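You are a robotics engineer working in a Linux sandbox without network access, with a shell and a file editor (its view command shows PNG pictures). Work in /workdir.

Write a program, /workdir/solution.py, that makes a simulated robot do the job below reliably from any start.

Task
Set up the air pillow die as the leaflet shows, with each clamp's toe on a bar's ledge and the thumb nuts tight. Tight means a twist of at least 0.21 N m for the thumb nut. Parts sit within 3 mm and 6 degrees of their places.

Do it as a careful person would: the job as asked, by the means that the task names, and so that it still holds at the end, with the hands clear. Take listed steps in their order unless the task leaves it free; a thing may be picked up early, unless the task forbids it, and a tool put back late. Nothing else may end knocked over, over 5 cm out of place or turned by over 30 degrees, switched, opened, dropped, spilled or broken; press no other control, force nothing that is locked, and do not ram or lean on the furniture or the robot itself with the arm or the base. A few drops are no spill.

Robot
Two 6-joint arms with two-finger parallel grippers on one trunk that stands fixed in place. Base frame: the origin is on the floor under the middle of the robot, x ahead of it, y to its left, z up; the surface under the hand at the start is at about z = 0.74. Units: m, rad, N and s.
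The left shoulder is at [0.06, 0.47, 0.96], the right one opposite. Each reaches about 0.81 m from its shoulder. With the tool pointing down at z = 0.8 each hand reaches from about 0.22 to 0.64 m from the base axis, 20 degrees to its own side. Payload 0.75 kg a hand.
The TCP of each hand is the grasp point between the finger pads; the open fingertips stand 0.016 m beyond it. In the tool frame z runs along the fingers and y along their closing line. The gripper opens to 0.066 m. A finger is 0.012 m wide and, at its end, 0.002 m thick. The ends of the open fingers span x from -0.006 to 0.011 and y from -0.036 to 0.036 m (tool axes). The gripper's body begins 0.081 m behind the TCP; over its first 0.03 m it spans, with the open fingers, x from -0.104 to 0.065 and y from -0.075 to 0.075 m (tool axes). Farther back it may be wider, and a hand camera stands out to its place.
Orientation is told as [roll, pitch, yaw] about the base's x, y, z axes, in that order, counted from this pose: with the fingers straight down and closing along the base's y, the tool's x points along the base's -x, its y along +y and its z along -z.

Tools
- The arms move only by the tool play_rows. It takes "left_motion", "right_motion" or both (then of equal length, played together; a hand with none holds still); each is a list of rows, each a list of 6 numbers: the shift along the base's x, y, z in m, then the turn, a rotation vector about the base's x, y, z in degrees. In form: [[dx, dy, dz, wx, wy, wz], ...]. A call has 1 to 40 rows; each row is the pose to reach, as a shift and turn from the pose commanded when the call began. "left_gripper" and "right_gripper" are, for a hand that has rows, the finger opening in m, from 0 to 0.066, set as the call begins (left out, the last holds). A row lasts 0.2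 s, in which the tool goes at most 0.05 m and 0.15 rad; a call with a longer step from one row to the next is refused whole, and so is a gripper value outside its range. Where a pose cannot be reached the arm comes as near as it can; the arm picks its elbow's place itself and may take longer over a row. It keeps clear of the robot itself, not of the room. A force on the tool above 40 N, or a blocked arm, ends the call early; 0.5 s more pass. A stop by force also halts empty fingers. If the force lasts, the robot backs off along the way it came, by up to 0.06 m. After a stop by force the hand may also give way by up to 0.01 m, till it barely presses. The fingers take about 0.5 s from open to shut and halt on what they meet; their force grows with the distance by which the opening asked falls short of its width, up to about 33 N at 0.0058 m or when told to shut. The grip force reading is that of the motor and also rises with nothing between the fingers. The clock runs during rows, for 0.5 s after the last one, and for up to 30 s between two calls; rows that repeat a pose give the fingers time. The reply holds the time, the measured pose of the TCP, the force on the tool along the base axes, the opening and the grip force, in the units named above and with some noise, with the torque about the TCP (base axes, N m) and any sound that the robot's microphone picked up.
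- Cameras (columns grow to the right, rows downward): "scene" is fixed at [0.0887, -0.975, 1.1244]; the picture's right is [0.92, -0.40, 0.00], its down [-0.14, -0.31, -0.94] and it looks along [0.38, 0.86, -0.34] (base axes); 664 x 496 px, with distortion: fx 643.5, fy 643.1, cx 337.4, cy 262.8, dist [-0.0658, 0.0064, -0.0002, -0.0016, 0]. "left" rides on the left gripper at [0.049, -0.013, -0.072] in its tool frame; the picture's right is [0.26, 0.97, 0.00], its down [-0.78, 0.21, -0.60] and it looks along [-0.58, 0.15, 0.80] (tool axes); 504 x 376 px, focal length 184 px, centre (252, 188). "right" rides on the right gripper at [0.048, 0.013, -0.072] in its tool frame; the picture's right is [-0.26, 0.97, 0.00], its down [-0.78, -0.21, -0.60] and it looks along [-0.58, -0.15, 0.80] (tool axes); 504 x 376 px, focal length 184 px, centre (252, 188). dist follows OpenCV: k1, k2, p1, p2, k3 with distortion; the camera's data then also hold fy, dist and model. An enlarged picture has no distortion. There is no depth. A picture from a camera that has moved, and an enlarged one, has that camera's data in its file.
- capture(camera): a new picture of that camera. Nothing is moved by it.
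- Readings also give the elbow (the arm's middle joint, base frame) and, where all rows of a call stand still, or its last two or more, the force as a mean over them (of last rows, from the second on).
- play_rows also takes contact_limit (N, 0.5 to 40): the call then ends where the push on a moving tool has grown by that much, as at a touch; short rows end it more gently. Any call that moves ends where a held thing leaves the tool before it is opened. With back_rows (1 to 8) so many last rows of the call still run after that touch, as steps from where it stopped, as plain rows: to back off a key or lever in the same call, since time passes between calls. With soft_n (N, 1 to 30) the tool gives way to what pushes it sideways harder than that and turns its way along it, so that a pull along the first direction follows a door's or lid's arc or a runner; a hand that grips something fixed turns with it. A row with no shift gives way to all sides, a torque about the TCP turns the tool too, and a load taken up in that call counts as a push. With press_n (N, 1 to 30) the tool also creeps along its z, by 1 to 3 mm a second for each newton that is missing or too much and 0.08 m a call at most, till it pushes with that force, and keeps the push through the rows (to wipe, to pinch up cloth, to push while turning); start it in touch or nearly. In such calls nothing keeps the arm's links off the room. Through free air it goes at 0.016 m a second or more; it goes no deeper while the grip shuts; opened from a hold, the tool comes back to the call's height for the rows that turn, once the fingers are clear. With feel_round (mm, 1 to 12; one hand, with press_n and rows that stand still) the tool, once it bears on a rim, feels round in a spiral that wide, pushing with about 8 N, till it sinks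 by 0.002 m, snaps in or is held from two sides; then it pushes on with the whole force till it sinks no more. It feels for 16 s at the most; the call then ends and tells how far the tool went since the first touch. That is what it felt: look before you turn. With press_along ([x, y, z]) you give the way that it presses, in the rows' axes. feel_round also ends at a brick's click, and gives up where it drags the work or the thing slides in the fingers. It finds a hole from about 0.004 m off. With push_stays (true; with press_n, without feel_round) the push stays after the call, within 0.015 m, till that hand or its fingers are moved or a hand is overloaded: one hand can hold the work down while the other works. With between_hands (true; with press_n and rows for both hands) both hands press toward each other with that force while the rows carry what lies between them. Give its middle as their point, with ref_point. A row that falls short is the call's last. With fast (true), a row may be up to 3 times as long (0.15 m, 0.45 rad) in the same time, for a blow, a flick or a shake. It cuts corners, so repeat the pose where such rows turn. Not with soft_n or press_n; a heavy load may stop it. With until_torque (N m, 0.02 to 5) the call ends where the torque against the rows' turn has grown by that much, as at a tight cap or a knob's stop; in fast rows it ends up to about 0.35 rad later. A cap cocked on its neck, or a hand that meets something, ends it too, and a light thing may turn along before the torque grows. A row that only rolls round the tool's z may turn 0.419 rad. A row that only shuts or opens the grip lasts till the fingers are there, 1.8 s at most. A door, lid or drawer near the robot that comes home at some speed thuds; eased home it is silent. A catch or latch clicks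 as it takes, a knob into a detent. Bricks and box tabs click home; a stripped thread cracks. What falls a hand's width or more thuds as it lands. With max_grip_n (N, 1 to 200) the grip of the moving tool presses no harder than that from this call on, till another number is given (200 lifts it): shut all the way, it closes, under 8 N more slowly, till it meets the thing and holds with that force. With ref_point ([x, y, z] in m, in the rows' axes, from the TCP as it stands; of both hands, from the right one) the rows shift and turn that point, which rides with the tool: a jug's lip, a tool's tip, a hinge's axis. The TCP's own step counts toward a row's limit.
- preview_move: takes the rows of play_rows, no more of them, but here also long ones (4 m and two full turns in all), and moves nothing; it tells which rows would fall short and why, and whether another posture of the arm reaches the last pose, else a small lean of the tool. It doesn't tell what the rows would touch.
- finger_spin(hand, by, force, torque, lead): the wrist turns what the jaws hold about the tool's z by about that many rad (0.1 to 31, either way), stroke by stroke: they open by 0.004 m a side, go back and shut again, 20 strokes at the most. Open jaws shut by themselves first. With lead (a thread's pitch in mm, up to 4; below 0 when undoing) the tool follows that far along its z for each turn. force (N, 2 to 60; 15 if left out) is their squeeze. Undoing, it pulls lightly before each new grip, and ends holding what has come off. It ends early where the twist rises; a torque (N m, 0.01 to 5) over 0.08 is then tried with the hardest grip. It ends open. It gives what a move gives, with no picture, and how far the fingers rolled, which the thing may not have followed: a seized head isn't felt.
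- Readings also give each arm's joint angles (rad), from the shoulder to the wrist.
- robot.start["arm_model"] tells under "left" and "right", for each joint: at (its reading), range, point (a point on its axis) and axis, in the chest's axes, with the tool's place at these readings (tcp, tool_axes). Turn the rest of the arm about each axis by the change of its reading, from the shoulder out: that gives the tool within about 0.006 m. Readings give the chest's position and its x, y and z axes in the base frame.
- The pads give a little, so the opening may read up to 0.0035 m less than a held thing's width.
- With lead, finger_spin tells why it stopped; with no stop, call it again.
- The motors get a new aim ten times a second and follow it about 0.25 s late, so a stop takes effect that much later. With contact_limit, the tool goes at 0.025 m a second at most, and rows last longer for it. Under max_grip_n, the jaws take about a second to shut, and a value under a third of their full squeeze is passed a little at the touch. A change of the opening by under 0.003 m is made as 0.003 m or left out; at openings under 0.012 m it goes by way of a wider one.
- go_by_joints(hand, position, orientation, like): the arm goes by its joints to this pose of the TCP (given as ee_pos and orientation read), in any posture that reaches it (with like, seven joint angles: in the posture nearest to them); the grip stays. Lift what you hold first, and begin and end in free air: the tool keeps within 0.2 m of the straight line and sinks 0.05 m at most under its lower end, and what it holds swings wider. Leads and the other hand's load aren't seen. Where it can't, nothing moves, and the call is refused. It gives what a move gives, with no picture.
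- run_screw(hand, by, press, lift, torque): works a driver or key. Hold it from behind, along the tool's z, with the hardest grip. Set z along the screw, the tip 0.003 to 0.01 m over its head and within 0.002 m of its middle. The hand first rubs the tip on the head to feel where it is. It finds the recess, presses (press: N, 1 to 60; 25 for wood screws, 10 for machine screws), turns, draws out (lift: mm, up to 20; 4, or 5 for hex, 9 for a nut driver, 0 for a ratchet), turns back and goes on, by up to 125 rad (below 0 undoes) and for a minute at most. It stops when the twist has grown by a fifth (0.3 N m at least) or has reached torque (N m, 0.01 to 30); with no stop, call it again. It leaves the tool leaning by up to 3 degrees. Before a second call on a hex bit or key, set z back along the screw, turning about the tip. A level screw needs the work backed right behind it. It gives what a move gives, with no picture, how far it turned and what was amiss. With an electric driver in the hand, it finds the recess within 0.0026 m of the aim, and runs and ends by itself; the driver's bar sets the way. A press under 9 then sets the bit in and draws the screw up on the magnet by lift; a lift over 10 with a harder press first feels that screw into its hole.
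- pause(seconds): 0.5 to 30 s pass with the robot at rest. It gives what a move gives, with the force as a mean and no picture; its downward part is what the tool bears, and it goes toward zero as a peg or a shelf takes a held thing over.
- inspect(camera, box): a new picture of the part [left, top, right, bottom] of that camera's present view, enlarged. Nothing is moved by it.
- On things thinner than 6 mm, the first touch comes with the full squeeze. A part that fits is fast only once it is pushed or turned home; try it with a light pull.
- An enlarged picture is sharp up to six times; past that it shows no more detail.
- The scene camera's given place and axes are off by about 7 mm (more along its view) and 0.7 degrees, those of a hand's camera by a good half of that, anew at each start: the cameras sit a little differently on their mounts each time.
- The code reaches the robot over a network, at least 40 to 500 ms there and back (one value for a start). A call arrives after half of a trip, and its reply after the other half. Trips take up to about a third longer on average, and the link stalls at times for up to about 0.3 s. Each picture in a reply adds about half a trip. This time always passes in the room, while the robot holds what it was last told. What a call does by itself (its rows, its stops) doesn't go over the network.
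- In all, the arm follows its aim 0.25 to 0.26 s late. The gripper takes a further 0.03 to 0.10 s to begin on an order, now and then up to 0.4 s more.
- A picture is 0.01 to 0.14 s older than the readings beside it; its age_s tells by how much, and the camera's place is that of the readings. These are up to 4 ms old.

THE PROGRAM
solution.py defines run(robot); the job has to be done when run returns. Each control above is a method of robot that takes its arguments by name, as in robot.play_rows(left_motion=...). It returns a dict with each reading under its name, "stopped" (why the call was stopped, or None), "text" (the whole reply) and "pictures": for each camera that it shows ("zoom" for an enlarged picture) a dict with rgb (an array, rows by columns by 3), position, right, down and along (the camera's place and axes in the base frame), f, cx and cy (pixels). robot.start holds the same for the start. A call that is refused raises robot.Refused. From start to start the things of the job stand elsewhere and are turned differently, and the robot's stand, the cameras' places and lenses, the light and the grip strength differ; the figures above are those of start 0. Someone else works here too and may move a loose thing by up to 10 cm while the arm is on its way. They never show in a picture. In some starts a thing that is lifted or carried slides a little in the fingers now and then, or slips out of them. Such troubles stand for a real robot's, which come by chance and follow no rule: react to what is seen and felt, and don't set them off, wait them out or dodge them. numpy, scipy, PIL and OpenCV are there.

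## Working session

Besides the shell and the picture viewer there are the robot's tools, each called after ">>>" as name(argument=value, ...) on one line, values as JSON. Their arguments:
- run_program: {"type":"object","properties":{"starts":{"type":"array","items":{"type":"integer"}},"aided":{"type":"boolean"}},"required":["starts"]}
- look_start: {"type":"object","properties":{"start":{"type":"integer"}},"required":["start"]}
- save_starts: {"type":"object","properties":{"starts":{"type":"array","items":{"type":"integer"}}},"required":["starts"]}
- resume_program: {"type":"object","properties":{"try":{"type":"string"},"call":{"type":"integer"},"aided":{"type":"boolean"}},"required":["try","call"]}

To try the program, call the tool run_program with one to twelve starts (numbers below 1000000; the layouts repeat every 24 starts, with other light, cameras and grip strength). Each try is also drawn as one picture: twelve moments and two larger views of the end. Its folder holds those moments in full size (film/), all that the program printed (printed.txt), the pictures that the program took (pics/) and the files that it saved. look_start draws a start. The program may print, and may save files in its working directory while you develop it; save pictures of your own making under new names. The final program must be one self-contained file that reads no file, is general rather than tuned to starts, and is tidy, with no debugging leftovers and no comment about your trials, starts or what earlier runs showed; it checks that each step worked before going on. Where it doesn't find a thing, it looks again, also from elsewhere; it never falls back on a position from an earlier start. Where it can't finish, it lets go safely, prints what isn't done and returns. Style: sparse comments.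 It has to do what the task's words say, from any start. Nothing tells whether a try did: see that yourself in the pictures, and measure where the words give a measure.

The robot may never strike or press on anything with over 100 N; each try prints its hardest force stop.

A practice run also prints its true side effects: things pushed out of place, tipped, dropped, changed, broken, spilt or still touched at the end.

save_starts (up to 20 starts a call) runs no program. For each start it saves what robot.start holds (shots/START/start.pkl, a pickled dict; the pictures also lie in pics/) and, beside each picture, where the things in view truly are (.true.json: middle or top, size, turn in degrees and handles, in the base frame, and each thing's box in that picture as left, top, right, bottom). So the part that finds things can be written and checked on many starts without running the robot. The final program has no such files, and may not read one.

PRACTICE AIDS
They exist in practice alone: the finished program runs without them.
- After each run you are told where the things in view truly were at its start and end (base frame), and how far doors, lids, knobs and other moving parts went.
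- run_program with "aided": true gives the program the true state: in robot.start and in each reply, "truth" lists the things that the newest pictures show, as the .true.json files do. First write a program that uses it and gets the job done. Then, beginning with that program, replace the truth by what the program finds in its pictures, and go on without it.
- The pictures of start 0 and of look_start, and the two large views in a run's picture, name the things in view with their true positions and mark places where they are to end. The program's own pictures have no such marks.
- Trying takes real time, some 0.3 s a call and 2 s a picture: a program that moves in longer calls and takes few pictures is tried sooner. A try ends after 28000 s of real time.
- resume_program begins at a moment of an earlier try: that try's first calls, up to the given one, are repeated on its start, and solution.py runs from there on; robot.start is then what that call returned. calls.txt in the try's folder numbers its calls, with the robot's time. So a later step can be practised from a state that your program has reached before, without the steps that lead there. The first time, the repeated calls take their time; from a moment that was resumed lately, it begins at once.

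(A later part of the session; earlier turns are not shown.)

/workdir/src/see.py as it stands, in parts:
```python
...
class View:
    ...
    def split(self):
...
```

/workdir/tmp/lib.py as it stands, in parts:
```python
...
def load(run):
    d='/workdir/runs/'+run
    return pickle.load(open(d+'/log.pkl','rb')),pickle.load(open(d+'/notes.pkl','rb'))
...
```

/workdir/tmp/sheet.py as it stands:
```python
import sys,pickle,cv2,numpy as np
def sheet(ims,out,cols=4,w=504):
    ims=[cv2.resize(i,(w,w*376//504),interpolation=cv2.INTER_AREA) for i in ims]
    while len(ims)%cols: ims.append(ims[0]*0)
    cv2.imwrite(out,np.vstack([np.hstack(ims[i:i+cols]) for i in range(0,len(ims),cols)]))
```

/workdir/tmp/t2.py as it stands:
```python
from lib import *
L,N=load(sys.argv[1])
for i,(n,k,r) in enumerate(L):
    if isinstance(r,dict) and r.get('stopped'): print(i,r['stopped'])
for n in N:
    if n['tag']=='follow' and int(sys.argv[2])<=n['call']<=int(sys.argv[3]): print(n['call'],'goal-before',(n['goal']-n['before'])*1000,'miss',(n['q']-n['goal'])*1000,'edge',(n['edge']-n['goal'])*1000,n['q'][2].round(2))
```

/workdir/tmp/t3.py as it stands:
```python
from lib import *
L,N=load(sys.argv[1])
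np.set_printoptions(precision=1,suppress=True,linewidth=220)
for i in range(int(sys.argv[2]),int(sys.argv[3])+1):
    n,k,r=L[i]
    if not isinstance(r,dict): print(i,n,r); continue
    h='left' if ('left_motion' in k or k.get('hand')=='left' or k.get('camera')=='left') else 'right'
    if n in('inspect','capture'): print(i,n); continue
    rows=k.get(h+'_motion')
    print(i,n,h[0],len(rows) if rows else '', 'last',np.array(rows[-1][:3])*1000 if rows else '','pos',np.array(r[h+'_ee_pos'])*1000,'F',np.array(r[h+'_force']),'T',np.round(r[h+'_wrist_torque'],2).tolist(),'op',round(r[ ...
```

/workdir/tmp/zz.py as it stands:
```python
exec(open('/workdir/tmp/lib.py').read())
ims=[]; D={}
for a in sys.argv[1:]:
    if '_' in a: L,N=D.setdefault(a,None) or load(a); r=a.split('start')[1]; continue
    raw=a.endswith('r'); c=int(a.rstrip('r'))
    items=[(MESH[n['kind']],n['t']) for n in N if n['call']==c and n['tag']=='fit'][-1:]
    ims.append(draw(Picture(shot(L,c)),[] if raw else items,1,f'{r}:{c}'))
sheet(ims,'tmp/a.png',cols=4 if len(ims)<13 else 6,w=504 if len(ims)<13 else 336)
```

View /workdir/tmp/b.png

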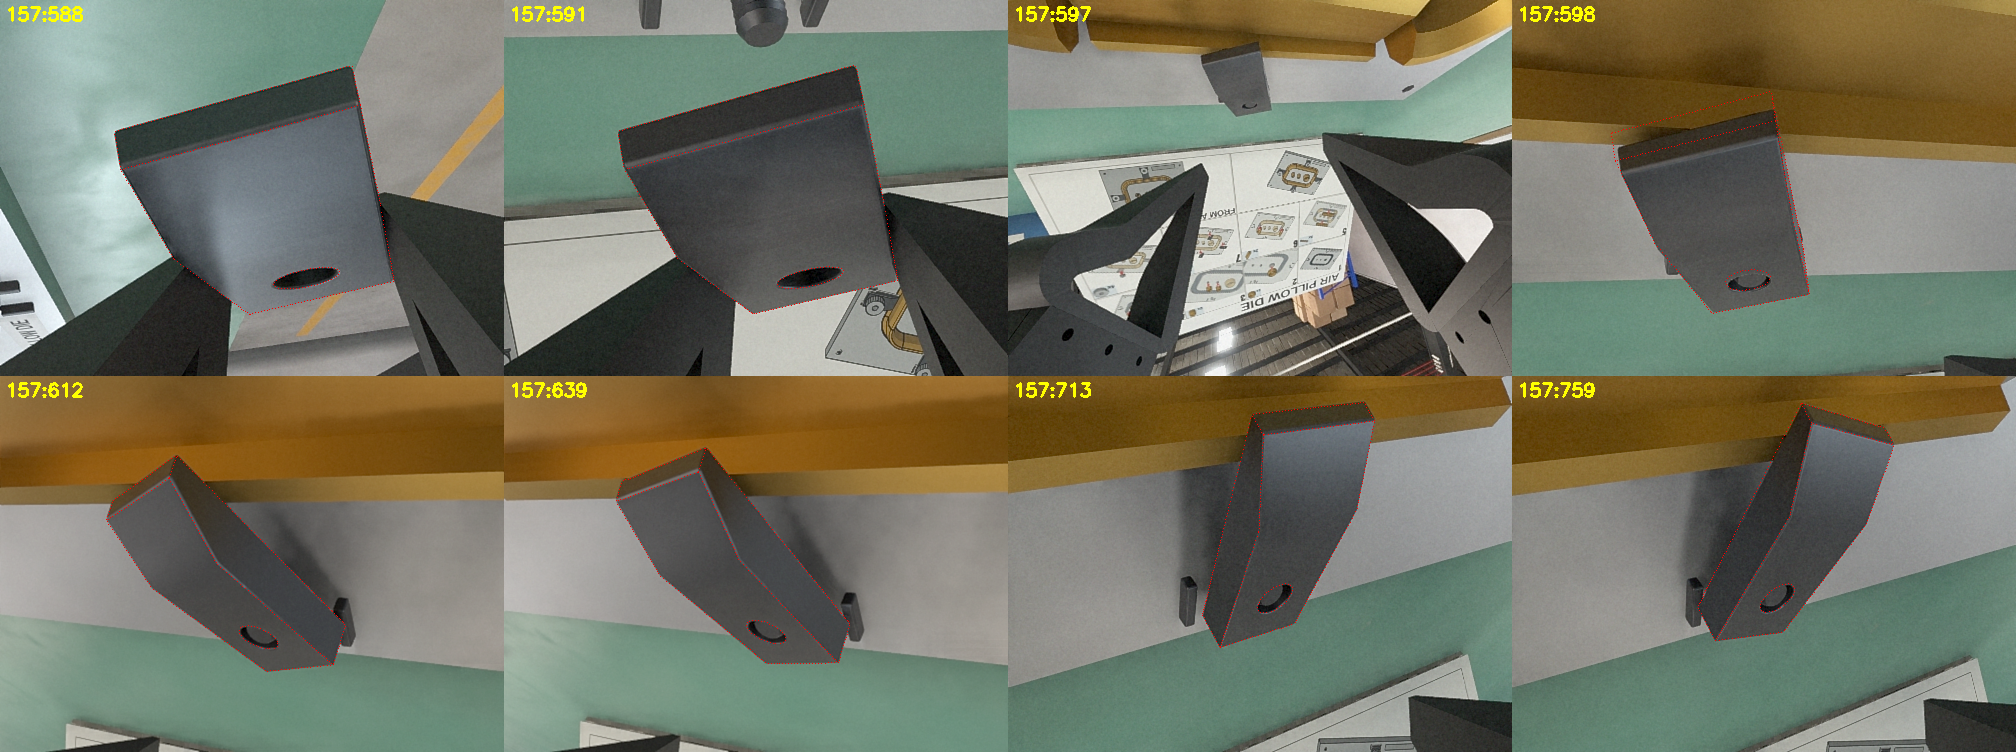

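View /workdir/tmp/a.png

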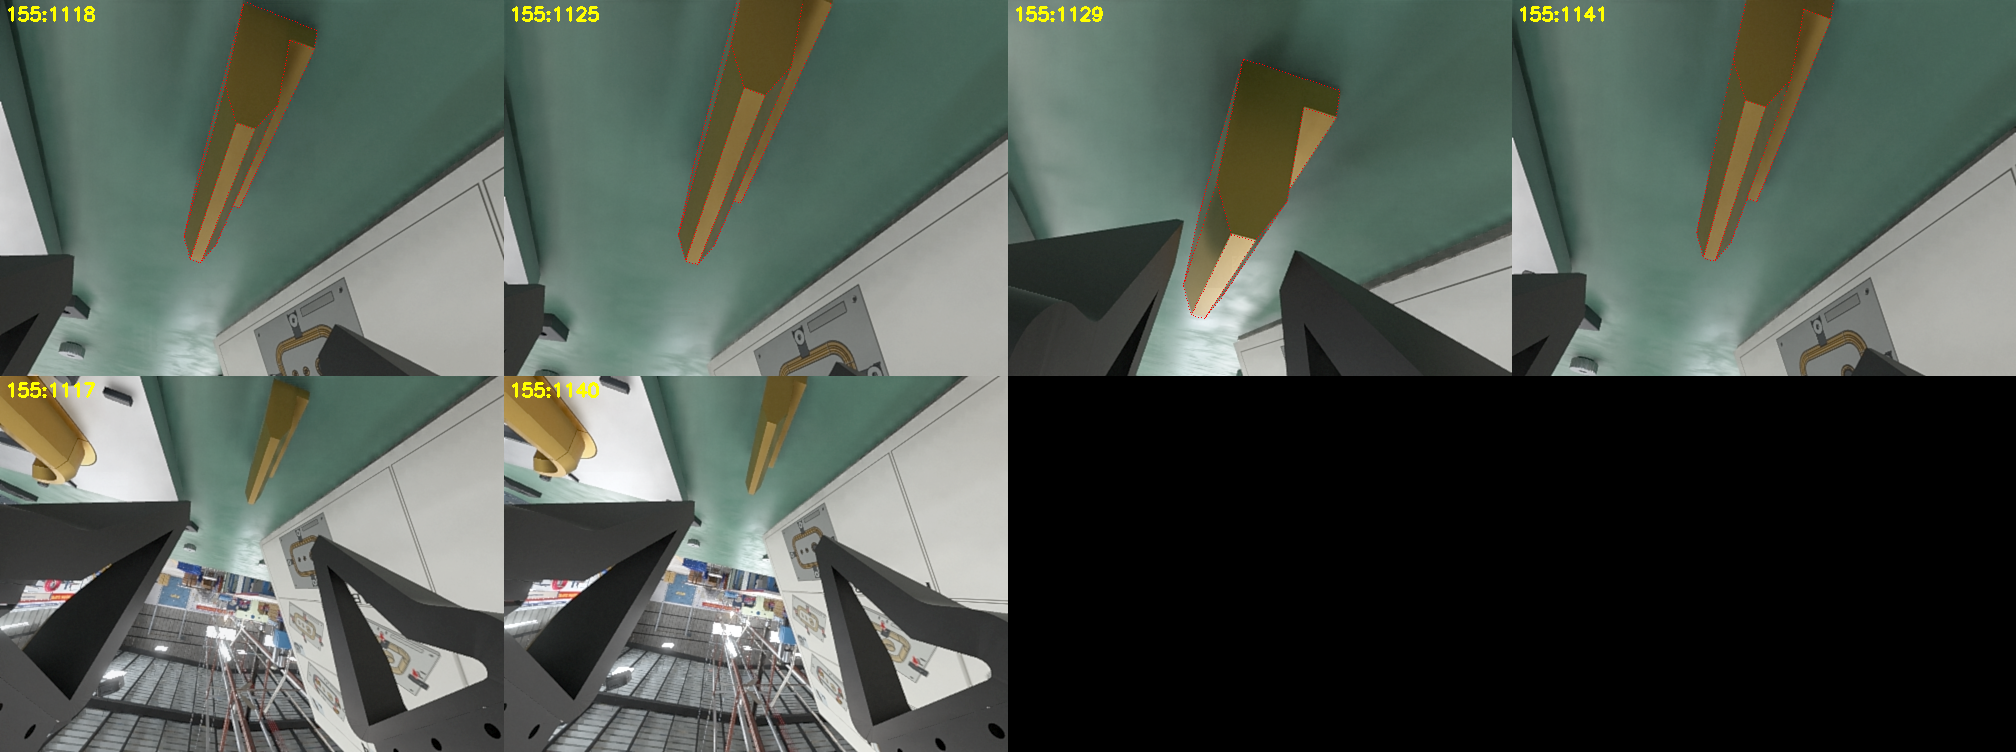

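```bash
cd /workdir; grep capture runs/033_start157/calls.txt | awk '$1>=405 && $1<=600 {printf "%s ", $1}'; echo; cd tmp; python t3.py 033_start157 589 597;  python t3.py 033_start155 1116 1145 | cut -c1-170; grep -n "leaflet" ../runs/033_start155/dbg.txt | head; grep scene ../runs/033_start155/dbg.txt
```

```text
415 418 428 457 460 462 466 469 474 488 503 506 508 511 513 516 525 533 545 565 568 571 575 577 580 590 597 
589 play_rows r 22 last [268.8 171.5  12.2] pos [615.   -8.8 819. ] F [-2.6 -2.6 -1.1] T [0.01, -0.05, 0.02] op 23.4 
590 capture
591 inspect
592 play_rows r 5 last [  0.5   0.6 -22.2] pos [615.5  -8.  797. ] F [-1.1 -0.9 -1.4] T [0.04, -0.05, 0.06] op 23.4 
593 play_rows r 6 last [  0.6  -0.1 -12.5] pos [616.9  -7.9 787.2] F [5.3 8.1 1.1] T [-0.22, 0.24, -0.06] op 23.4 
594 play_rows r 1 last [0. 0. 0.] pos [616.4  -7.9 786. ] F [ 8.   8.3 -2.3] T [-0.11, 0.17, -0.06] op 29.3 
595 play_rows r 7 last [-0.7 -0.2 31.9] pos [616.2  -7.3 816.9] F [-0.4 -0.4 -1.2] T [0.08, -0.16, 0.05] op 29.3 
596 play_rows r 1 last [0. 0. 0.] pos [616.  -8. 817.] F [-2.6 -2.5 -1.4] T [0.19, -0.09, 0.09] op 65.9 
597 capture
1116 play_rows l 17 last [114.5 -93.3 -42.3] pos [612.4  96.1 820.2] F [-11.8   5.3   0.5] T [-0.13, -0.1, 0.15] op 66.0 
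1117 capture
1118 inspect
1119 play_rows l 7 last [  0.2  -0.5 -43.7] pos [612.8  95.6 779.6] F [-14.    6.6   2.7] T [-0.09, -0.12, 0.16] op 23.8 
1120 play_rows l 3 last [ 0.2 -0.1  0.8] pos [611.   96.  776.5] F [ 5.2 -1.5 -1.6] T [-0.06, -0.01, -0.02] op 23.8 
1121 play_rows l 3 last [0.3 0.  0.7] pos [614.3  96.6 783.3] F [-14.5   6.4   1.7] T [-0.09, -0.12, 0.17] op 23.8 
1122 play_rows l 7 last [ 4.1 -1.9 45.3] pos [615.4  94.5 818.6] F [16.8 -7.2 -3.3] T [0.13, 0.08, -0.1] op 23.8 
1123 play_rows l 3 last [-4.6  1.4  0.3] pos [611.6  92.4 829. ] F [-11.    4.7   2. ] T [-0.1, -0.08, 0.04] op 66.0 
1124 capture
1125 inspect
1126 play_rows l 8 last [  1.4  -0.4 -42.3] pos [619.   94.3 795.7] F [-22.7   9.1   6.2] T [-0.1, -0.12, 0.16] op 23.8 
1127 play_rows l 5 last [-0.  -0.3  0.7] pos [611.2  91.3 783.9] F [-11.9   5.1   1. ] T [-0.07, -0.09, 0.14] op 23.8 
1128 play_rows l 3 last [0.4 0.3 0.7] pos [612.8  95.7 782.5] F [-9.6  3.8  0.4] T [-0.07, -0.08, 0.1] op 23.8 
1129 inspect
1130 play_rows l 7 last [ 0.5 -0.1 -7.6] pos [614.8  92.6 786.4] F [-2.6  1.3  2.2] T [-0.08, -0.06, 0.08] op 23.8 
1131 play_rows l 8 last [ 0.2 -0.1  0.7] pos [614.6  96.3 781.2] F [ 8.1 -3.5 -0.6] T [-0.06, 0.12, -0.12] op 23.8 
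1132 play_rows l 7 last [ 0.2 -0.1  0.7] pos [616.   90.8 791.7] F [-22.2  10.2   6.3] T [-0.08, -0.13, 0.14] op 23.8 
1133 play_rows l 10 last [0.3 0.2 0.5] pos [617.6  93.4 788.9] F [-17.9   8.3   4.7] T [-0.02, 0.0, 0.0] op 23.8 
1134 play_rows l 9 last [ 0.2 -0.1  0.7] pos [617.8  92.5 791. ] F [ 1.3 -0.2  1.6] T [0.0, 0.16, -0.11] op 23.8 
1135 play_rows l 10 last [ 0.1 -0.1  0.7] pos [617.2  95.4 788. ] F [-17.1   6.6   4.9] T [-0.05, -0.15, 0.17] op 23.8 
1136 play_rows l 9 last [0.3 0.3 0.5] pos [614.9  93.2 785.7] F [ 6.6 -3.2  0.1] T [-0.06, 0.12, -0.09] op 23.8 
1137 play_rows l 8 last [-0.2 -0.5  0.7] pos [618.   92.3 793.8] F [-19.3   7.6   5.1] T [-0.13, -0.1, 0.16] op 23.8 
1138 play_rows l 8 last [ 6.7 -5.2 52.6] pos [625.6  87.7 844.5] F [-7.4  3.9  3. ] T [0.12, 0.05, -0.07] op 23.8 
1139 play_rows l 3 last [-7.9  5.3 -0.9] pos [616.6  96.1 826.6] F [14.7 -4.9 -1.1] T [0.14, 0.14, -0.16] op 66.0 
1140 capture
1141 inspect
1142 play_rows l 7 last [  1.3   0.5 -43. ] pos [611.9  95.5 781.4] F [-3.4  0.7 -1.2] T [-0.1, -0.13, 0.15] op 23.8 
1143 play_rows l 3 last [ 0.2 -0.   0.7] pos [614.4  96.3 789.7] F [12.7 -5.4 -2.4] T [0.02, 0.14, -0.15] op 23.8 
1144 play_rows l 4 last [-0.  0. -0.] pos [615.8  94.3 795.8] F [ 0.2 -0.7  1.7] T [-0.06, 0.18, -0.12] op 23.8 
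1145 play_rows l 6 last [ 4.3 -3.8 43.7] pos [619.2  91.  828.1] F [16.  -6.4 -1.6] T [0.09, 0.09, -0.13] op 23.8 
13:[18] leaflet 0.54 81 [ 8.13  8.07  0.16  0.54 -0.21 10.8 ]
20:[25] leaflet 0.0 0 [-0. -0. -0. -0.  0. -0.]
23:[28] leaflet 0.0 0 [-0.  0.  0. -0. -0. -0.]
27:[32] leaflet 0.97 69 [ 0.15  6.1  -0.48  1.37 -0.8  -4.93]
34:[43] leaflet 0.52 42 [-0.31  8.7  -0.34 -0.86  0.89  6.74]
38:[46] leaflet 0.0 0 [ 0. -0. -0.  0.  0.  0.]
41:[49] leaflet 0.0 0 [ 0.  0. -0.  0.  0.  0.]
43:[51] leaflet 0.58 144 [ 9.03 -7.    0.53 -6.11  5.85 62.61]
[0] scene 0.73 [431.49 104.07 756.  ] [255.36  -4.42 -12.76]
```

```bash
cd /workdir/tmp; python t2.py 033_start155 1116 1145 | grep -v stopped | sed 's/  */ /g; s/\.[0-9]*//g' | cut -c1-150; cd ..; python tmp/zz.py 033_start157 415r 457r 469r 503r 513r 545r 565r 571r 575r 577r 590r 597r; ls runs/033_start155/film
```

```text
1116 goal-before [ 83 342 -323 -598 -413 2059] miss [ 0 45 -92 23 54 -50] edge [ 3 4 3 -11 -15 0] 0
1119 goal-before [ 0 40 72 -58 -96 106] miss [ 0 33 -80 22 44 -51] edge [ 3 2 16 -13 -15 2] 0
1120 goal-before [ 0 -33 80 -22 -44 51] miss [ -0 32 -69 20 41 -46 ] edge [ -3 -35 16 -15 -15 4] 0
1121 goal-before [ 0 -32 69 -20 -41 46 ] miss [ 2 29 -82 20 48 -47] edge [ 3 -37 16 -16 -15 6] 0
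1122 goal-before [ 0 -70 14 21 39 -44] miss [ -0 53 -104 22 60 -47 ] edge [ -3 -39 16 7 -13 -12 ] 0
1123 goal-before [ -2 -96 190 -36 -102 84] miss [ -3 29 -86 16 51 -45] edge [-10 -41 16 -16 -15 8] 0
1126 goal-before [ 3 56 59 -40 -92 92] miss [ 3 27 -111 21 59 -55] edge [ 3 0 16 -16 -15 10] 0
1127 goal-before [ -3 -27 111 -21 -59 55] miss [ -5 31 -83 16 49 -40] edge [-10 -43 16 -16 -15 12] 0
1128 goal-before [ 5 -31 83 -16 -49 40] miss [ 1 25 -68 15 42 -33] edge [ 2 -45 16 -16 -15 14] 0
1130 goal-before [ -0 -5 56 -21 -47 43] miss [ -1 8 -69 13 43 -31] edge [ -9 -47 16 -16 -15 14 ] 0
1131 goal-before [ 1 -8 69 -13 -43 31] miss [ 3 9 -55 10 38 -29] edge [ 1 -49 16 -16 -15 14 ] 0
1132 goal-before [ -3 -9 55 -10 -38 29] miss [ -3 6 -83 18 49 -46] edge [ -9 -51 16 -16 -15 14 ] 0
1133 goal-before [ 3 -6 83 -18 -49 46] miss [ -0 9 -82 21 44 -44] edge [ 1 -52 16 -16 -15 14 ] 0
1134 goal-before [ 0 -9 82 -21 -44 44] miss [ -0 10 -90 22 50 -47] edge [ -3 -54 16 -16 -15 14 ] 0
1135 goal-before [ 0 -10 90 -22 -50 47] miss [ 2 6 -72 21 45 -40] edge [ 1 -56 16 -16 -15 14 ] 0
1136 goal-before [ -2 -6 72 -21 -45 40] miss [ -0 10 -73 14 46 -35] edge [ -8 -58 16 -16 -15 14 ] 0
1137 goal-before [ 0 -10 73 -14 -46 35] miss [ -0 8 -94 24 55 -52] edge [ -3 -60 16 -16 -15 14 ] 0
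1138 goal-before [ 0 -49 8 15 29 -33] miss [ -0 30 -135 28 65 -55] edge [ -3 -61 16 5 -13 -10 ] 0
1139 goal-before [ 0 -88 247 -36 -98 79 ] miss [ 4 42 -104 17 54 -37 ] edge [ 1 -61 16 -16 -15 14 ] 0
1142 goal-before [ -4 35 91 -42 -101 90] miss [ -0 29 -73 19 47 -40] edge [ -8 -1 16 -16 -15 14 ] 0
1143 goal-before [ 0 -29 73 -19 -47 40] miss [ 2 12 -62 11 42 -24 ] edge [ 1 -61 16 -16 -15 14 ] 0
1144 goal-before [ -2 -12 62 -11 -42 24 ] miss [ 0 6 -69 13 44 -28] edge [ -8 -61 16 -16 -15 14 ] 0
1145 goal-before [ 0 -45 6 15 27 -31 ] miss [ 0 38 -99 13 53 -38] edge [ -3 -61 16 3 -13 -8 ] 0
00_0s.png
01_58s.png
02_124s.png
03_219s.png
04_344s.png
05_527s.png
06_763s.png
07_943s.png
08_1159s.png
09_1503s.png
10_1851s.png
11_2162s.png
```

View /workdir/tmp/a.png

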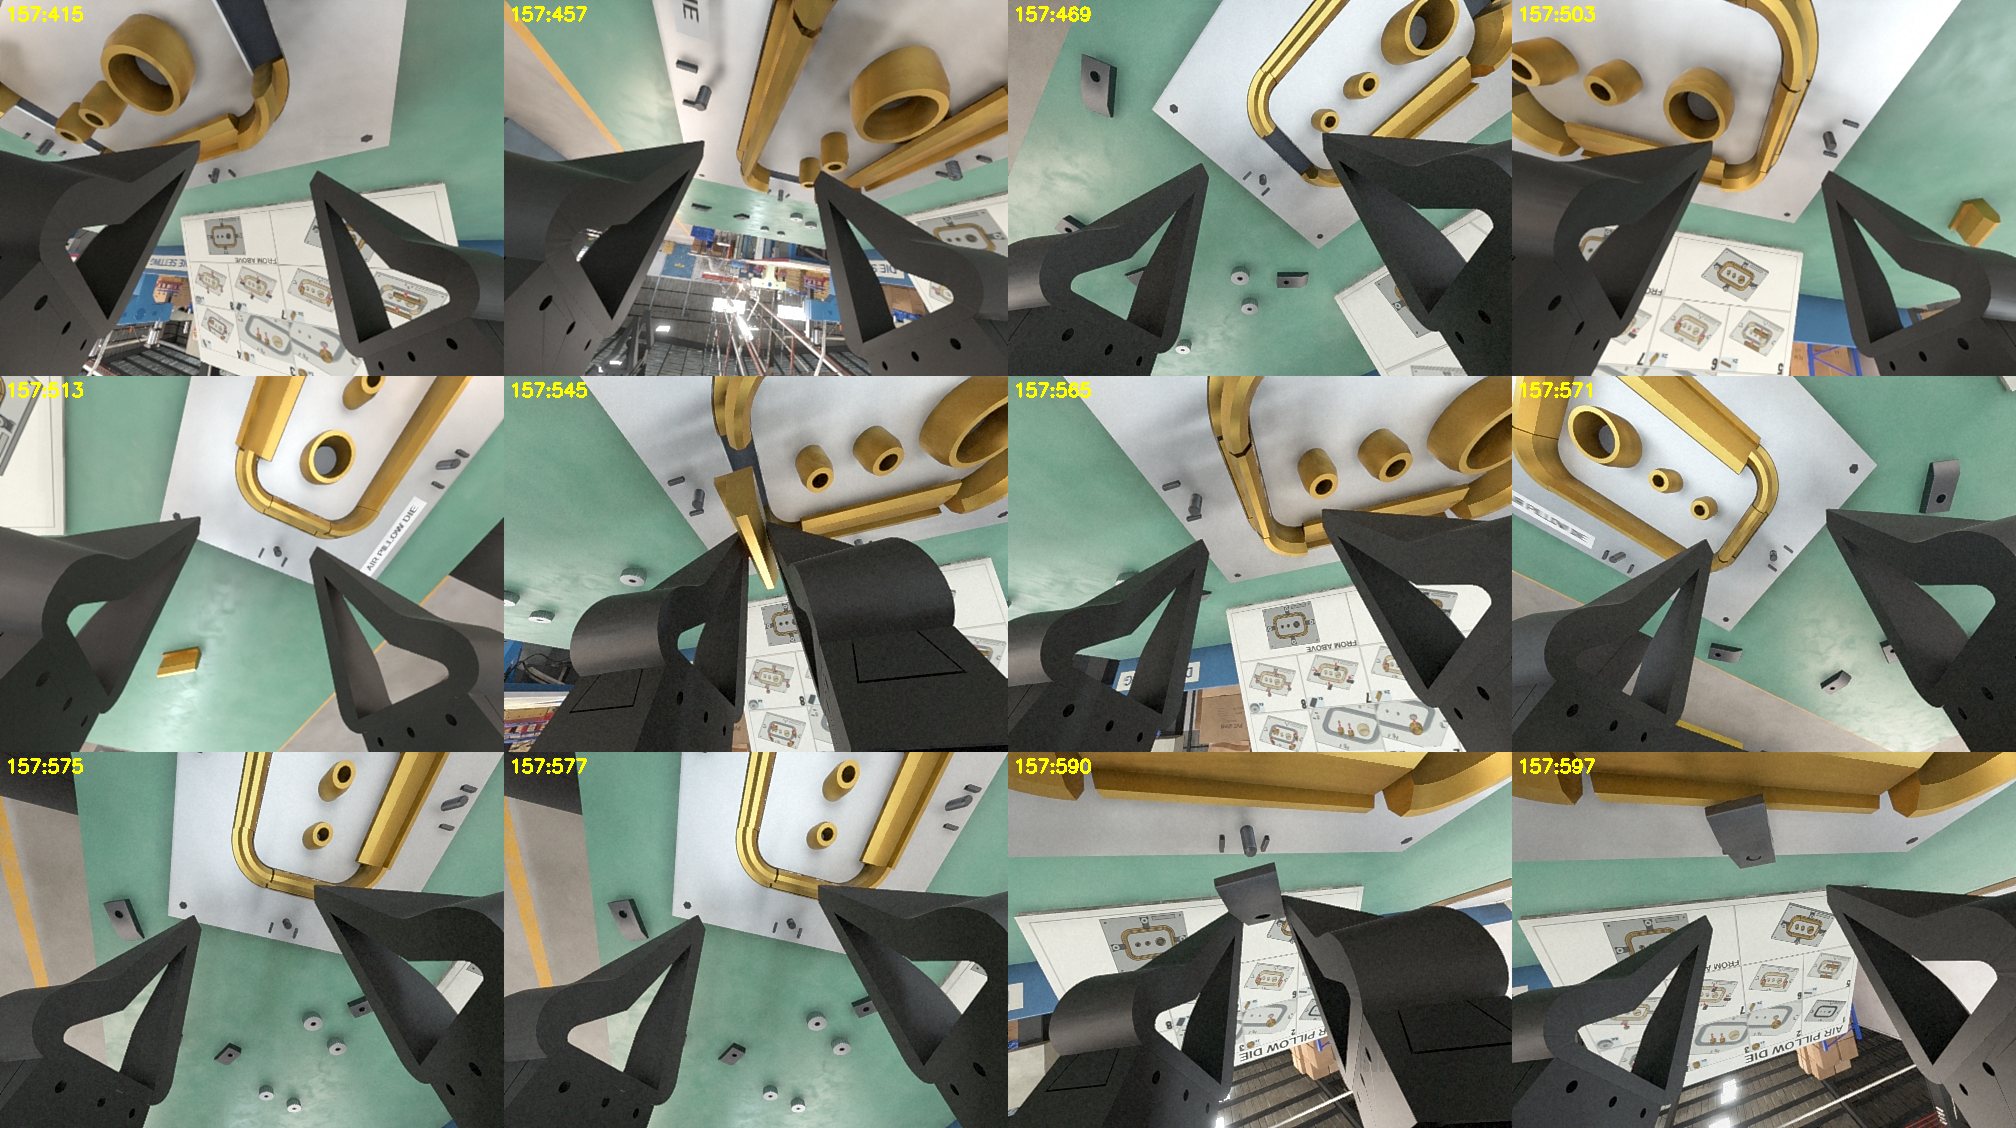

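```bash
cd /workdir/tmp; cat > t4.py <<'EOF'
from lib import *
import re,collections
L,N=load(sys.argv[1])
C=collections.Counter(); first={}
for i,(n,k,r) in enumerate(L):
    if isinstance(r,dict) and i:
        for line in r['text'].split('\n'):
            s=re.sub(r'-?\d+\.?\d*(e-?\d+)?','#',line)[:150]
            C[s]+=1; first.setdefault(s,(i,line[:260]))
    elif i: print(i,n,r)
for s,c in C.items():
    if c<60: print(c,first[s])
for hand in('left','right'):
    out=[]
    for n in N:
        if n['tag']=='follow' and n['hand']==hand:
            out.append((n['call'],*(n['q']-n['goal'])*1000))
    a=np.array(out)
    for k in range(0,len(a),max(len(a)//14,1)): print(hand,int(a[k,0]),np.median(a[k:k+len(a)//14,1:],0).round(0))
EOF
python t4.py 033_start155 | head -50
```

```text
1 (183, 'stopped in row 6 (right hand): the held thing left the tool; the commanded pose is now the measured one')
2 (555, "left hand out of reach, approached as far as the arm can: row 6 (row 6: the arm would meet the robot's body; short by 0.008 m and 0.0 rad)")
left 6 [ 0.  1. -0. -0.  1.  0.]
left 249 [ 0. -0. -1. -0.  1. -0.]
left 349 [ 1. -0. -1. -0.  0. -0.]
left 547 [ -1. -11.  -2.  -1.  21.   7.]
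left 631 [ -0.  -2. -22.  -0.  24.  -1.]
left 741 [  0.   0. -13.  13.  19.  -3.]
left 815 [-0. -1. -8. -6. 16. 16.]
left 904 [  4.   0. -16. -12.  31.  23.]
left 982 [ -1.  -5. -11. -15.  38.  19.]
left 1074 [ 1.  3. -6. -0. 11.  0.]
left 1150 [  0.  22. -90.  14.  53. -36.]
left 1226 [  0.  16. -86.  11.  51. -30.]
left 1300 [  0.  12. -80.  12.  49. -30.]
left 1376 [ -0.  12. -82.  11.  50. -31.]
left 1452 [  0. -24.  -5. -19.  -7.  40.]
right 37 [-0.  2. -8.  1.  1. -2.]
right 93 [-0. -2.  1.  1.  1. -0.]
right 145 [-0. -0. -1.  1.  1.  1.]
right 157 [-1. -0.  4. -1. -3. -0.]
right 191 [ 1. -0. -0.  0.  1.  0.]
right 208 [ 0.  1.  0.  5.  1. -3.]
right 221 [ 1.  1. -4. -0.  3.  0.]
right 409 [-1. -5. -2. -1. -0. -1.]
right 417 [ 1.  2. -0. -1. -1.  2.]
right 466 [ 1.  3. -3. -1.  1.  2.]
right 481 [ 0. -3.  3. -1. -3. -0.]
right 491 [ 0. -0. -1. -1. -1.  3.]
right 499 [-0. -1.  0. -0.  4.  1.]
right 682 [-0.  3. -3.  0.  0. -1.]
right 694 [-1. -8.  6.  1. -1. -2.]
```

```bash
cd /workdir && wc -l src/*.py && cat src/arm.py && cat src/dev.py && cat build.py
```

```text
   234 src/arm.py
    62 src/dev.py
    18 src/e0.py
    19 src/e1.py
    34 src/e10.py
    57 src/e11.py
     8 src/e12.py
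    13 src/e13.py
    52 src/e2.py
    35 src/e3.py
    13 src/e4.py
     7 src/e5.py
    84 src/e6.py
    85 src/e7.py
    92 src/e8.py
    71 src/e9.py
    42 src/exp_base.py
   513 src/job.py
     1 src/k.py
   136 src/kin.py
    64 src/mesh.py
    78 src/models.py
   203 src/move.py
     0 src/nojob.py
   346 src/plan.py
   291 src/see.py
     9 src/state.py
   206 src/vis.py
   212 src/world.py
  2985 total

HEAVY = 11.6
MOST_BIAS = np.array([10, 18, 18, 10, 14, 12]) / 1000


def nominal_eye(side):
    axes = [[0.2565 * side, -0.7755, -0.577], [0.9665, 0.2057 * side, 0.1535 * side], [0, -0.597, 0.802]]
    return pose(axes, (0.0485, -0.0127 * side, -0.072))


def between(a, b, f):
    t = a @ spin(f * rotvec(inv(a) @ b))
    t[:3, 3] = a[:3, 3] + f * (b[:3, 3] - a[:3, 3])
    return t


def strides(a, b, reach, turn):
    """How many steps of at most `reach` and `turn` lie between poses."""
    d = apart(b, a)
    return np.maximum(norm(d[..., :3]) / reach, norm(d[..., 3:]) / turn)


class Upset(Exception):
    """A move was cut short, or a load has left the fingers."""


class Posture:
    """An arm's true kinematics, learnt from its camera's sights of the plate."""

    # Doubt in the base's pose, the joints' zeros, their flex and the camera's mount.
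    DOUBT = np.r_[0.03, 0.03, 0.005, 0.005, 0.005, 0.02, 0.025, 0.008, 0.008, 0.07, 0.04, 0.07, 0.0005,
                  [0.001] * 3, [0.007] * 3]
    NOISE = np.diag(np.r_[[0.00025] * 3, [0.0012] * 3] ** 2)
    ELBOW = 0.17

    def __init__(self, chain, base):
        self.chain, self.side = chain, np.sign(chain.shoulder[1])
        self.base0, self.eye0 = base, nominal_eye(self.side)
        self.tool = inv(self.eye0)
        self.load = 0.0
        self.forget()

    def forget(self):
        self.sights, self.cover = [], np.diag(self.DOUBT ** 2)
        self.adopt(np.zeros(len(self.DOUBT)))

    def adopt(self, p):
        self.params = p
        self.base, self.eye = nudge(self.base0, p[:6]), nudge(self.eye0, p[13:])
        self.zero, self.flex = p[6:12], p[12]
        self.shoulder = apply(self.base, self.chain.shoulder)

    def camera(self, q, load=None):
        sag = self.flex * self.chain.torques(q, self.load if load is None else load)
        return self.base @ self.chain.fk(q + self.zero + sag) @ self.eye

    def fk(self, q):
        return self.camera(q) @ self.tool

    def ik(self, t, clip=False):
        """Joint readings for a tool pose; with clip, a pose out of reach is drawn toward the shoulder."""
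        q = self.chain.ik(inv(self.base) @ t @ inv(self.eye @ self.tool), (self.ELBOW + 0.03) * clip) - self.zero
        return q - self.flex * self.chain.torques(q, self.load)

    def slack(self, q):
        """How far the joints are from their limits, a straight elbow and a straight wrist."""
        low = np.maximum(self.chain.limits[0] + 0.06, [-2, -2, self.chain.bend + self.ELBOW, -2.2, 0.3, -4])
        high = np.minimum(self.chain.limits[1] - [0.06, 0, 0.06, 0.06, 0.06, 0.06], [2, 2, 2.7, 2.2, 4, 4])
        return np.minimum(q - low, high - q).min(-1)

    def slopes(self, function):
        p, value, columns = self.params, function(), []
        for step in np.eye(len(p)) * 1e-6:
            self.adopt(p + step)
            columns.append((function() - value) / 1e-6)
        self.adopt(p)
        return value, np.stack(columns, -1)

    def doubt(self, q):
        """Covariance of the plate's pose as the camera should see it, about the camera."""
        cam = self.camera(q)
        _, jac = self.slopes(lambda: apart(inv(self.camera(q)), inv(cam), cam[:3, 3]))
        return jac @ self.cover @ jac.T + self.NOISE

    def learn(self, q, fit):
        weight = inv(inv(fit.info / 2 + np.eye(6) * 10) + self.NOISE)
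        self.sights.append((q, self.load, fit.t, inv(fit.t)[:3, 3], weight))
        qs, loads, seen, eyes, weights = map(np.array, zip(*self.sights))
        for _ in range(4 if len(qs) < 8 else 2):
            miss, jac = self.slopes(lambda: apart(inv(self.camera(qs, loads)), seen, eyes))
            chi = np.einsum("ni,nij,nj->n", miss, weights, miss)
            trust = 1 / (1 + chi / 15) if len(qs) > 3 else np.ones(len(qs))
            pull = jac.swapaxes(1, 2) @ weights * trust[:, None, None]
            self.cover = inv((pull @ jac).sum(0) + np.diag(self.DOUBT ** -2))
            self.adopt(self.params - self.cover @ ((pull @ miss[..., None]).sum(0)[:, 0] + self.params / self.DOUBT ** 2))
        self.chi = chi  #DBG


class Arm(Posture):
    """Drives the soft joints: each aim leads its goal by the joint's sag and friction."""

    def __init__(self, robot, hand, base):
        super().__init__(Chain(robot.start["arm_model"][hand], np.array(robot.start["chest position"])), base)
        self.robot, self.hand = robot, hand
        self.held, self.grasp, self.lost = None, None, True
        self.bias = np.zeros((2, 6))
        self.note(robot.start)
        self.aim = self.q.copy()

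    def note(self, reply):
        self.reply = reply
        self.q = self.chain.ik(read_pose(reply, self.hand))
        self.opening = reply[self.hand + "_opening"]

    @property
    def pose(self):
        return self.fk(self.q)

    def play(self, q):
        """The middle and half width of the band round its aim in which each joint sticks."""
        torque = self.chain.torques(q, self.load)
        sag = (np.array([0, 2.2, 0, 0, 0, 0]) + np.array([0, 2.25, 2.05, 10, 5.5, 0]) * torque) / 1000
        stick = (np.array([2.5, 4.6, 4.5, 2.5, 1, 2.5]) + np.array([0, 1.28, 0.5, 0, 0, 0]) * np.abs(torque)) / 1000
        return sag + self.bias.mean(0), np.maximum(stick + (self.bias[1] - self.bias[0]) / 2, 0)

    def sync(self, q):
        aim = q - self.play(q)[0]
        t = self.chain.fk(aim)
        with contextlib.suppress(self.robot.Refused):
            self.note(self.robot.go_by_joints(
                hand=self.hand, position=t[:3, 3].tolist(), like=np.insert(aim * self.chain.sign, 2, 0).tolist(),
                orientation=Rotation.from_matrix((t @ DOWN)[:3, :3]).as_euler("xyz").tolist()))
            self.aim, self.lost = aim, False

    def send(self, aims, opening=None, **options):
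        aims = np.array([self.aim, *np.clip(aims, *self.chain.limits + [[0.001], [-0.001]])])
        poses = self.chain.fk(aims)
        counts = np.floor(strides(poses[:-1], poses[1:], 0.047, 0.142)).astype(int) + 1
        aims = np.vstack([np.linspace(a, b, n + 1)[1:] for a, b, n in zip(aims, aims[1:], counts)])
        if opening is not None:
            options[self.hand + "_gripper"] = opening
        for part in np.array_split(aims, len(aims) // 40 + 1):
            start, poses = self.chain.fk(self.aim), self.chain.fk(part)
            rows = np.c_[poses[:, :3, 3] - start[:3, 3], np.degrees(rotvec(poses @ inv(start)))]
            try:
                self.note(self.robot.play_rows(**{self.hand + "_motion": rows.tolist()}, **options))
            except self.robot.Refused as why:
                raise Upset(why) from why
            self.aim = part[-1]
            if self.reply["stopped"]:
                self.aim, self.lost = self.q - self.play(self.q)[0], True
            if self.reply["stopped"] or self.dropped():
                raise Upset(self.reply["stopped"] or "the load has gone")

    def dropped(self):
        return self.held is not None and self.opening < 0.007

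    def strained(self, q):
        return self.chain.torques(q, self.load)[1] > HEAVY

    def follow(self, path, free=True, **options):
        """Lead the joints through a list of readings; in free air, learn from the miss."""
        q, way, turned, aims = self.q.copy(), np.zeros(6), self.q.copy(), []
        before = self.q  #DBG
        for a, b in zip([self.q, *path], path):
            for goal in np.linspace(a, b, 2 + self.strained(a) * int(max(a[1] - b[1], 0) / 0.012))[1:]:
                (sag, stick), moves = self.play(goal), np.abs(goal - q) > 0.0005
                sign = np.where(moves, np.sign(goal - q), way)
                turned, way, q = np.where(sign != way, q, turned), sign, np.where(moves, goal, q)
                aims.append(q - sag + way * stick)
                if way[1] < 0 and self.strained(q):
                    self.send(aims, **options)
                    self.await_shoulder(q[1])
                    aims, free = aims[-1:], False
        self.send(aims + [aims[-1], q - sag], **options)
        keep("follow", hand=self.hand, before=before, goal=q, q=self.q, edge=aims[-1], aim=self.aim, way=way, turned=turned, n=len(path), load=self.load, free=free)  #DBG
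        if free:
            for j in np.flatnonzero((q - turned) * way > 0.003):
                self.bias[int(way[j] < 0), j] += 0.25 * np.clip(self.q[j] - q[j], -0.008, 0.008)
            self.bias = self.bias.clip(-MOST_BIAS, MOST_BIAS)

    def await_shoulder(self, angle):
        """At the end of its strength the shoulder only creeps upward."""
        for _ in range(10):
            if self.q[1] < angle + 0.002:
                break
            self.note(self.robot.pause(seconds=min(500 * (self.q[1] - angle), 4)))
        if _ > 0: dbg("   haul", _, (self.q[1] - angle) * 1000, self.chain.torques(self.q, self.load)[1], self.reply["time_s"])  #DBG

    def line(self, goal, step=0.01, start=None):
        start = self.pose if start is None else start
        n = int(strides(start, goal, step, min(0.12, 8 * step))) + 1
        return list(self.ik(np.array([between(start, goal, (i + 1) / n) for i in range(n)]), True))

    def arc(self, a, b, speed=1.0):
        fine = np.linspace(a, b, 25)
        poses = self.chain.fk(fine)
        way = np.r_[0, np.cumsum(strides(poses[:-1], poses[1:], 0.04 * speed, 0.135))]
        return list(a + np.outer(np.interp(np.linspace(0, way[-1], int(way[-1]) + 2), way, np.linspace(0, 1, 25)), b - a)[1:])

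    def miss(self, goal):
        now = self.pose
        return np.r_[now[:3, 3] - goal[:3, 3], rotvec(now @ inv(goal))]

    def settle(self, goal, side, up, step=0.008, tries=12, **options):
        """Go to a pose, upward first, and again till the miss is small."""
        for k in range(tries):
            via = shift(z=max(goal[2, 3] - self.pose[2, 3], 0)) @ self.pose
            self.follow(self.line(via, step) * bool(via[2, 3] > self.pose[2, 3] + 0.003) + self.line(goal, step, via), **options)
            miss = self.miss(goal)
            if max(norm(miss[:2]) / side, abs(miss[2]) / up, norm(miss[3:]) / 0.012) < 1 + k / 10:
                break
        dbg("   settle", k, miss * 1000)  #DBG
        return miss

    def jaws(self, opening):
        self.send([self.aim], opening)

    def twist(self):
        """The torque that holds back a clockwise turn about the vertical, from the last joint's effort and lag."""
        axis = read_pose(self.reply, self.hand)[:3, 2]
        return (axis @ self.reply[self.hand + "_wrist_torque"] + 8.5 * (self.q[5] - self.aim[5])) / 2 / axis[2]

    def shot(self, box=None):
        if box is None:
            return self.robot.capture(camera=self.hand)["pictures"][self.hand]
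        return self.robot.inspect(camera=self.hand, box=[int(b) for b in box])["pictures"]["zoom"]

    def picture(self, box=None):
        pic = Picture(self.shot(box))
        pic.hide_fingers(self.tool, self.opening)
        if box is None:
            self.frame = pic
        return pic


import pickle as _pk, time as _time, traceback as _tb
LOG = []
CAP = globals().get('CAP', 5000)


class Logged:
    def __init__(self, robot):
        self._r, self.Refused = robot, robot.Refused
        self.start = robot.start
        LOG.append(('start', {}, self._slim(robot.start, True)))

    def _slim(self, r, keep=False):
        r = dict(r)
        if r.get('pictures') and not keep:
            r['pictures'] = {k: {**p, 'rgb': cv2.imencode('.png', p['rgb'], [16, 1])[1]} for k, p in r['pictures'].items()}
        return r

    def __getattr__(self, name):
        def call(**k):
            try:
                r = getattr(self._r, name)(**k)
            except self.Refused as e:
                LOG.append((name, k, str(e)))
                raise
            LOG.append((name, k, self._slim(r)))
            if r.get('time_s', 0) > CAP: raise TimeoutError
            return r
        return call


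NOTES = []


TEXT = []


def dbg(*a):
    TEXT.append(' '.join(['[%d]' % (len(LOG) - 1)] + [str(np.round(x, 2)) if isinstance(x, (np.ndarray, float)) else str(x) for x in a]))


def keep(tag, **k):
    NOTES.append(dict(tag=tag, call=len(LOG) - 1, **{n: dict(vars(v)) if isinstance(v, Fit) else v for n, v in k.items()}))


_run = run


def run(robot):
    np.set_printoptions(precision=2, suppress=True, linewidth=200)
    t0 = _time.time()
    try:
        _run(Logged(robot))
    except Exception:
        print(_tb.format_exc()[-900:]); dbg(_tb.format_exc())
    finally:
        print('calls', len(LOG), 'real', round(_time.time() - t0), 'cpu', round(_time.process_time()))
        if type(robot).__name__ != 'Replay':
            open('dbg.txt', 'w').write('\n'.join(TEXT) + '\n')
            _pk.dump(LOG, open('log.pkl', 'wb'))
            _pk.dump(NOTES, open('notes.pkl', 'wb'))
import sys,re
final='--final' in sys.argv
names=[a for a in sys.argv[1:] if not a.startswith('--')]
BASE=open('/workdir/src/ORDER').read().split()
text=''.join(open(f'/workdir/src/{n}.py').read() for n in BASE+names+([] if final else ['dev']))
if final: text=''.join(l for l in text.splitlines(True) if '#DBG' not in l)
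open('/workdir/solution.py','w').write(text)
compile(text,'solution.py','exec'); print(len(text.splitlines()),'lines')
```

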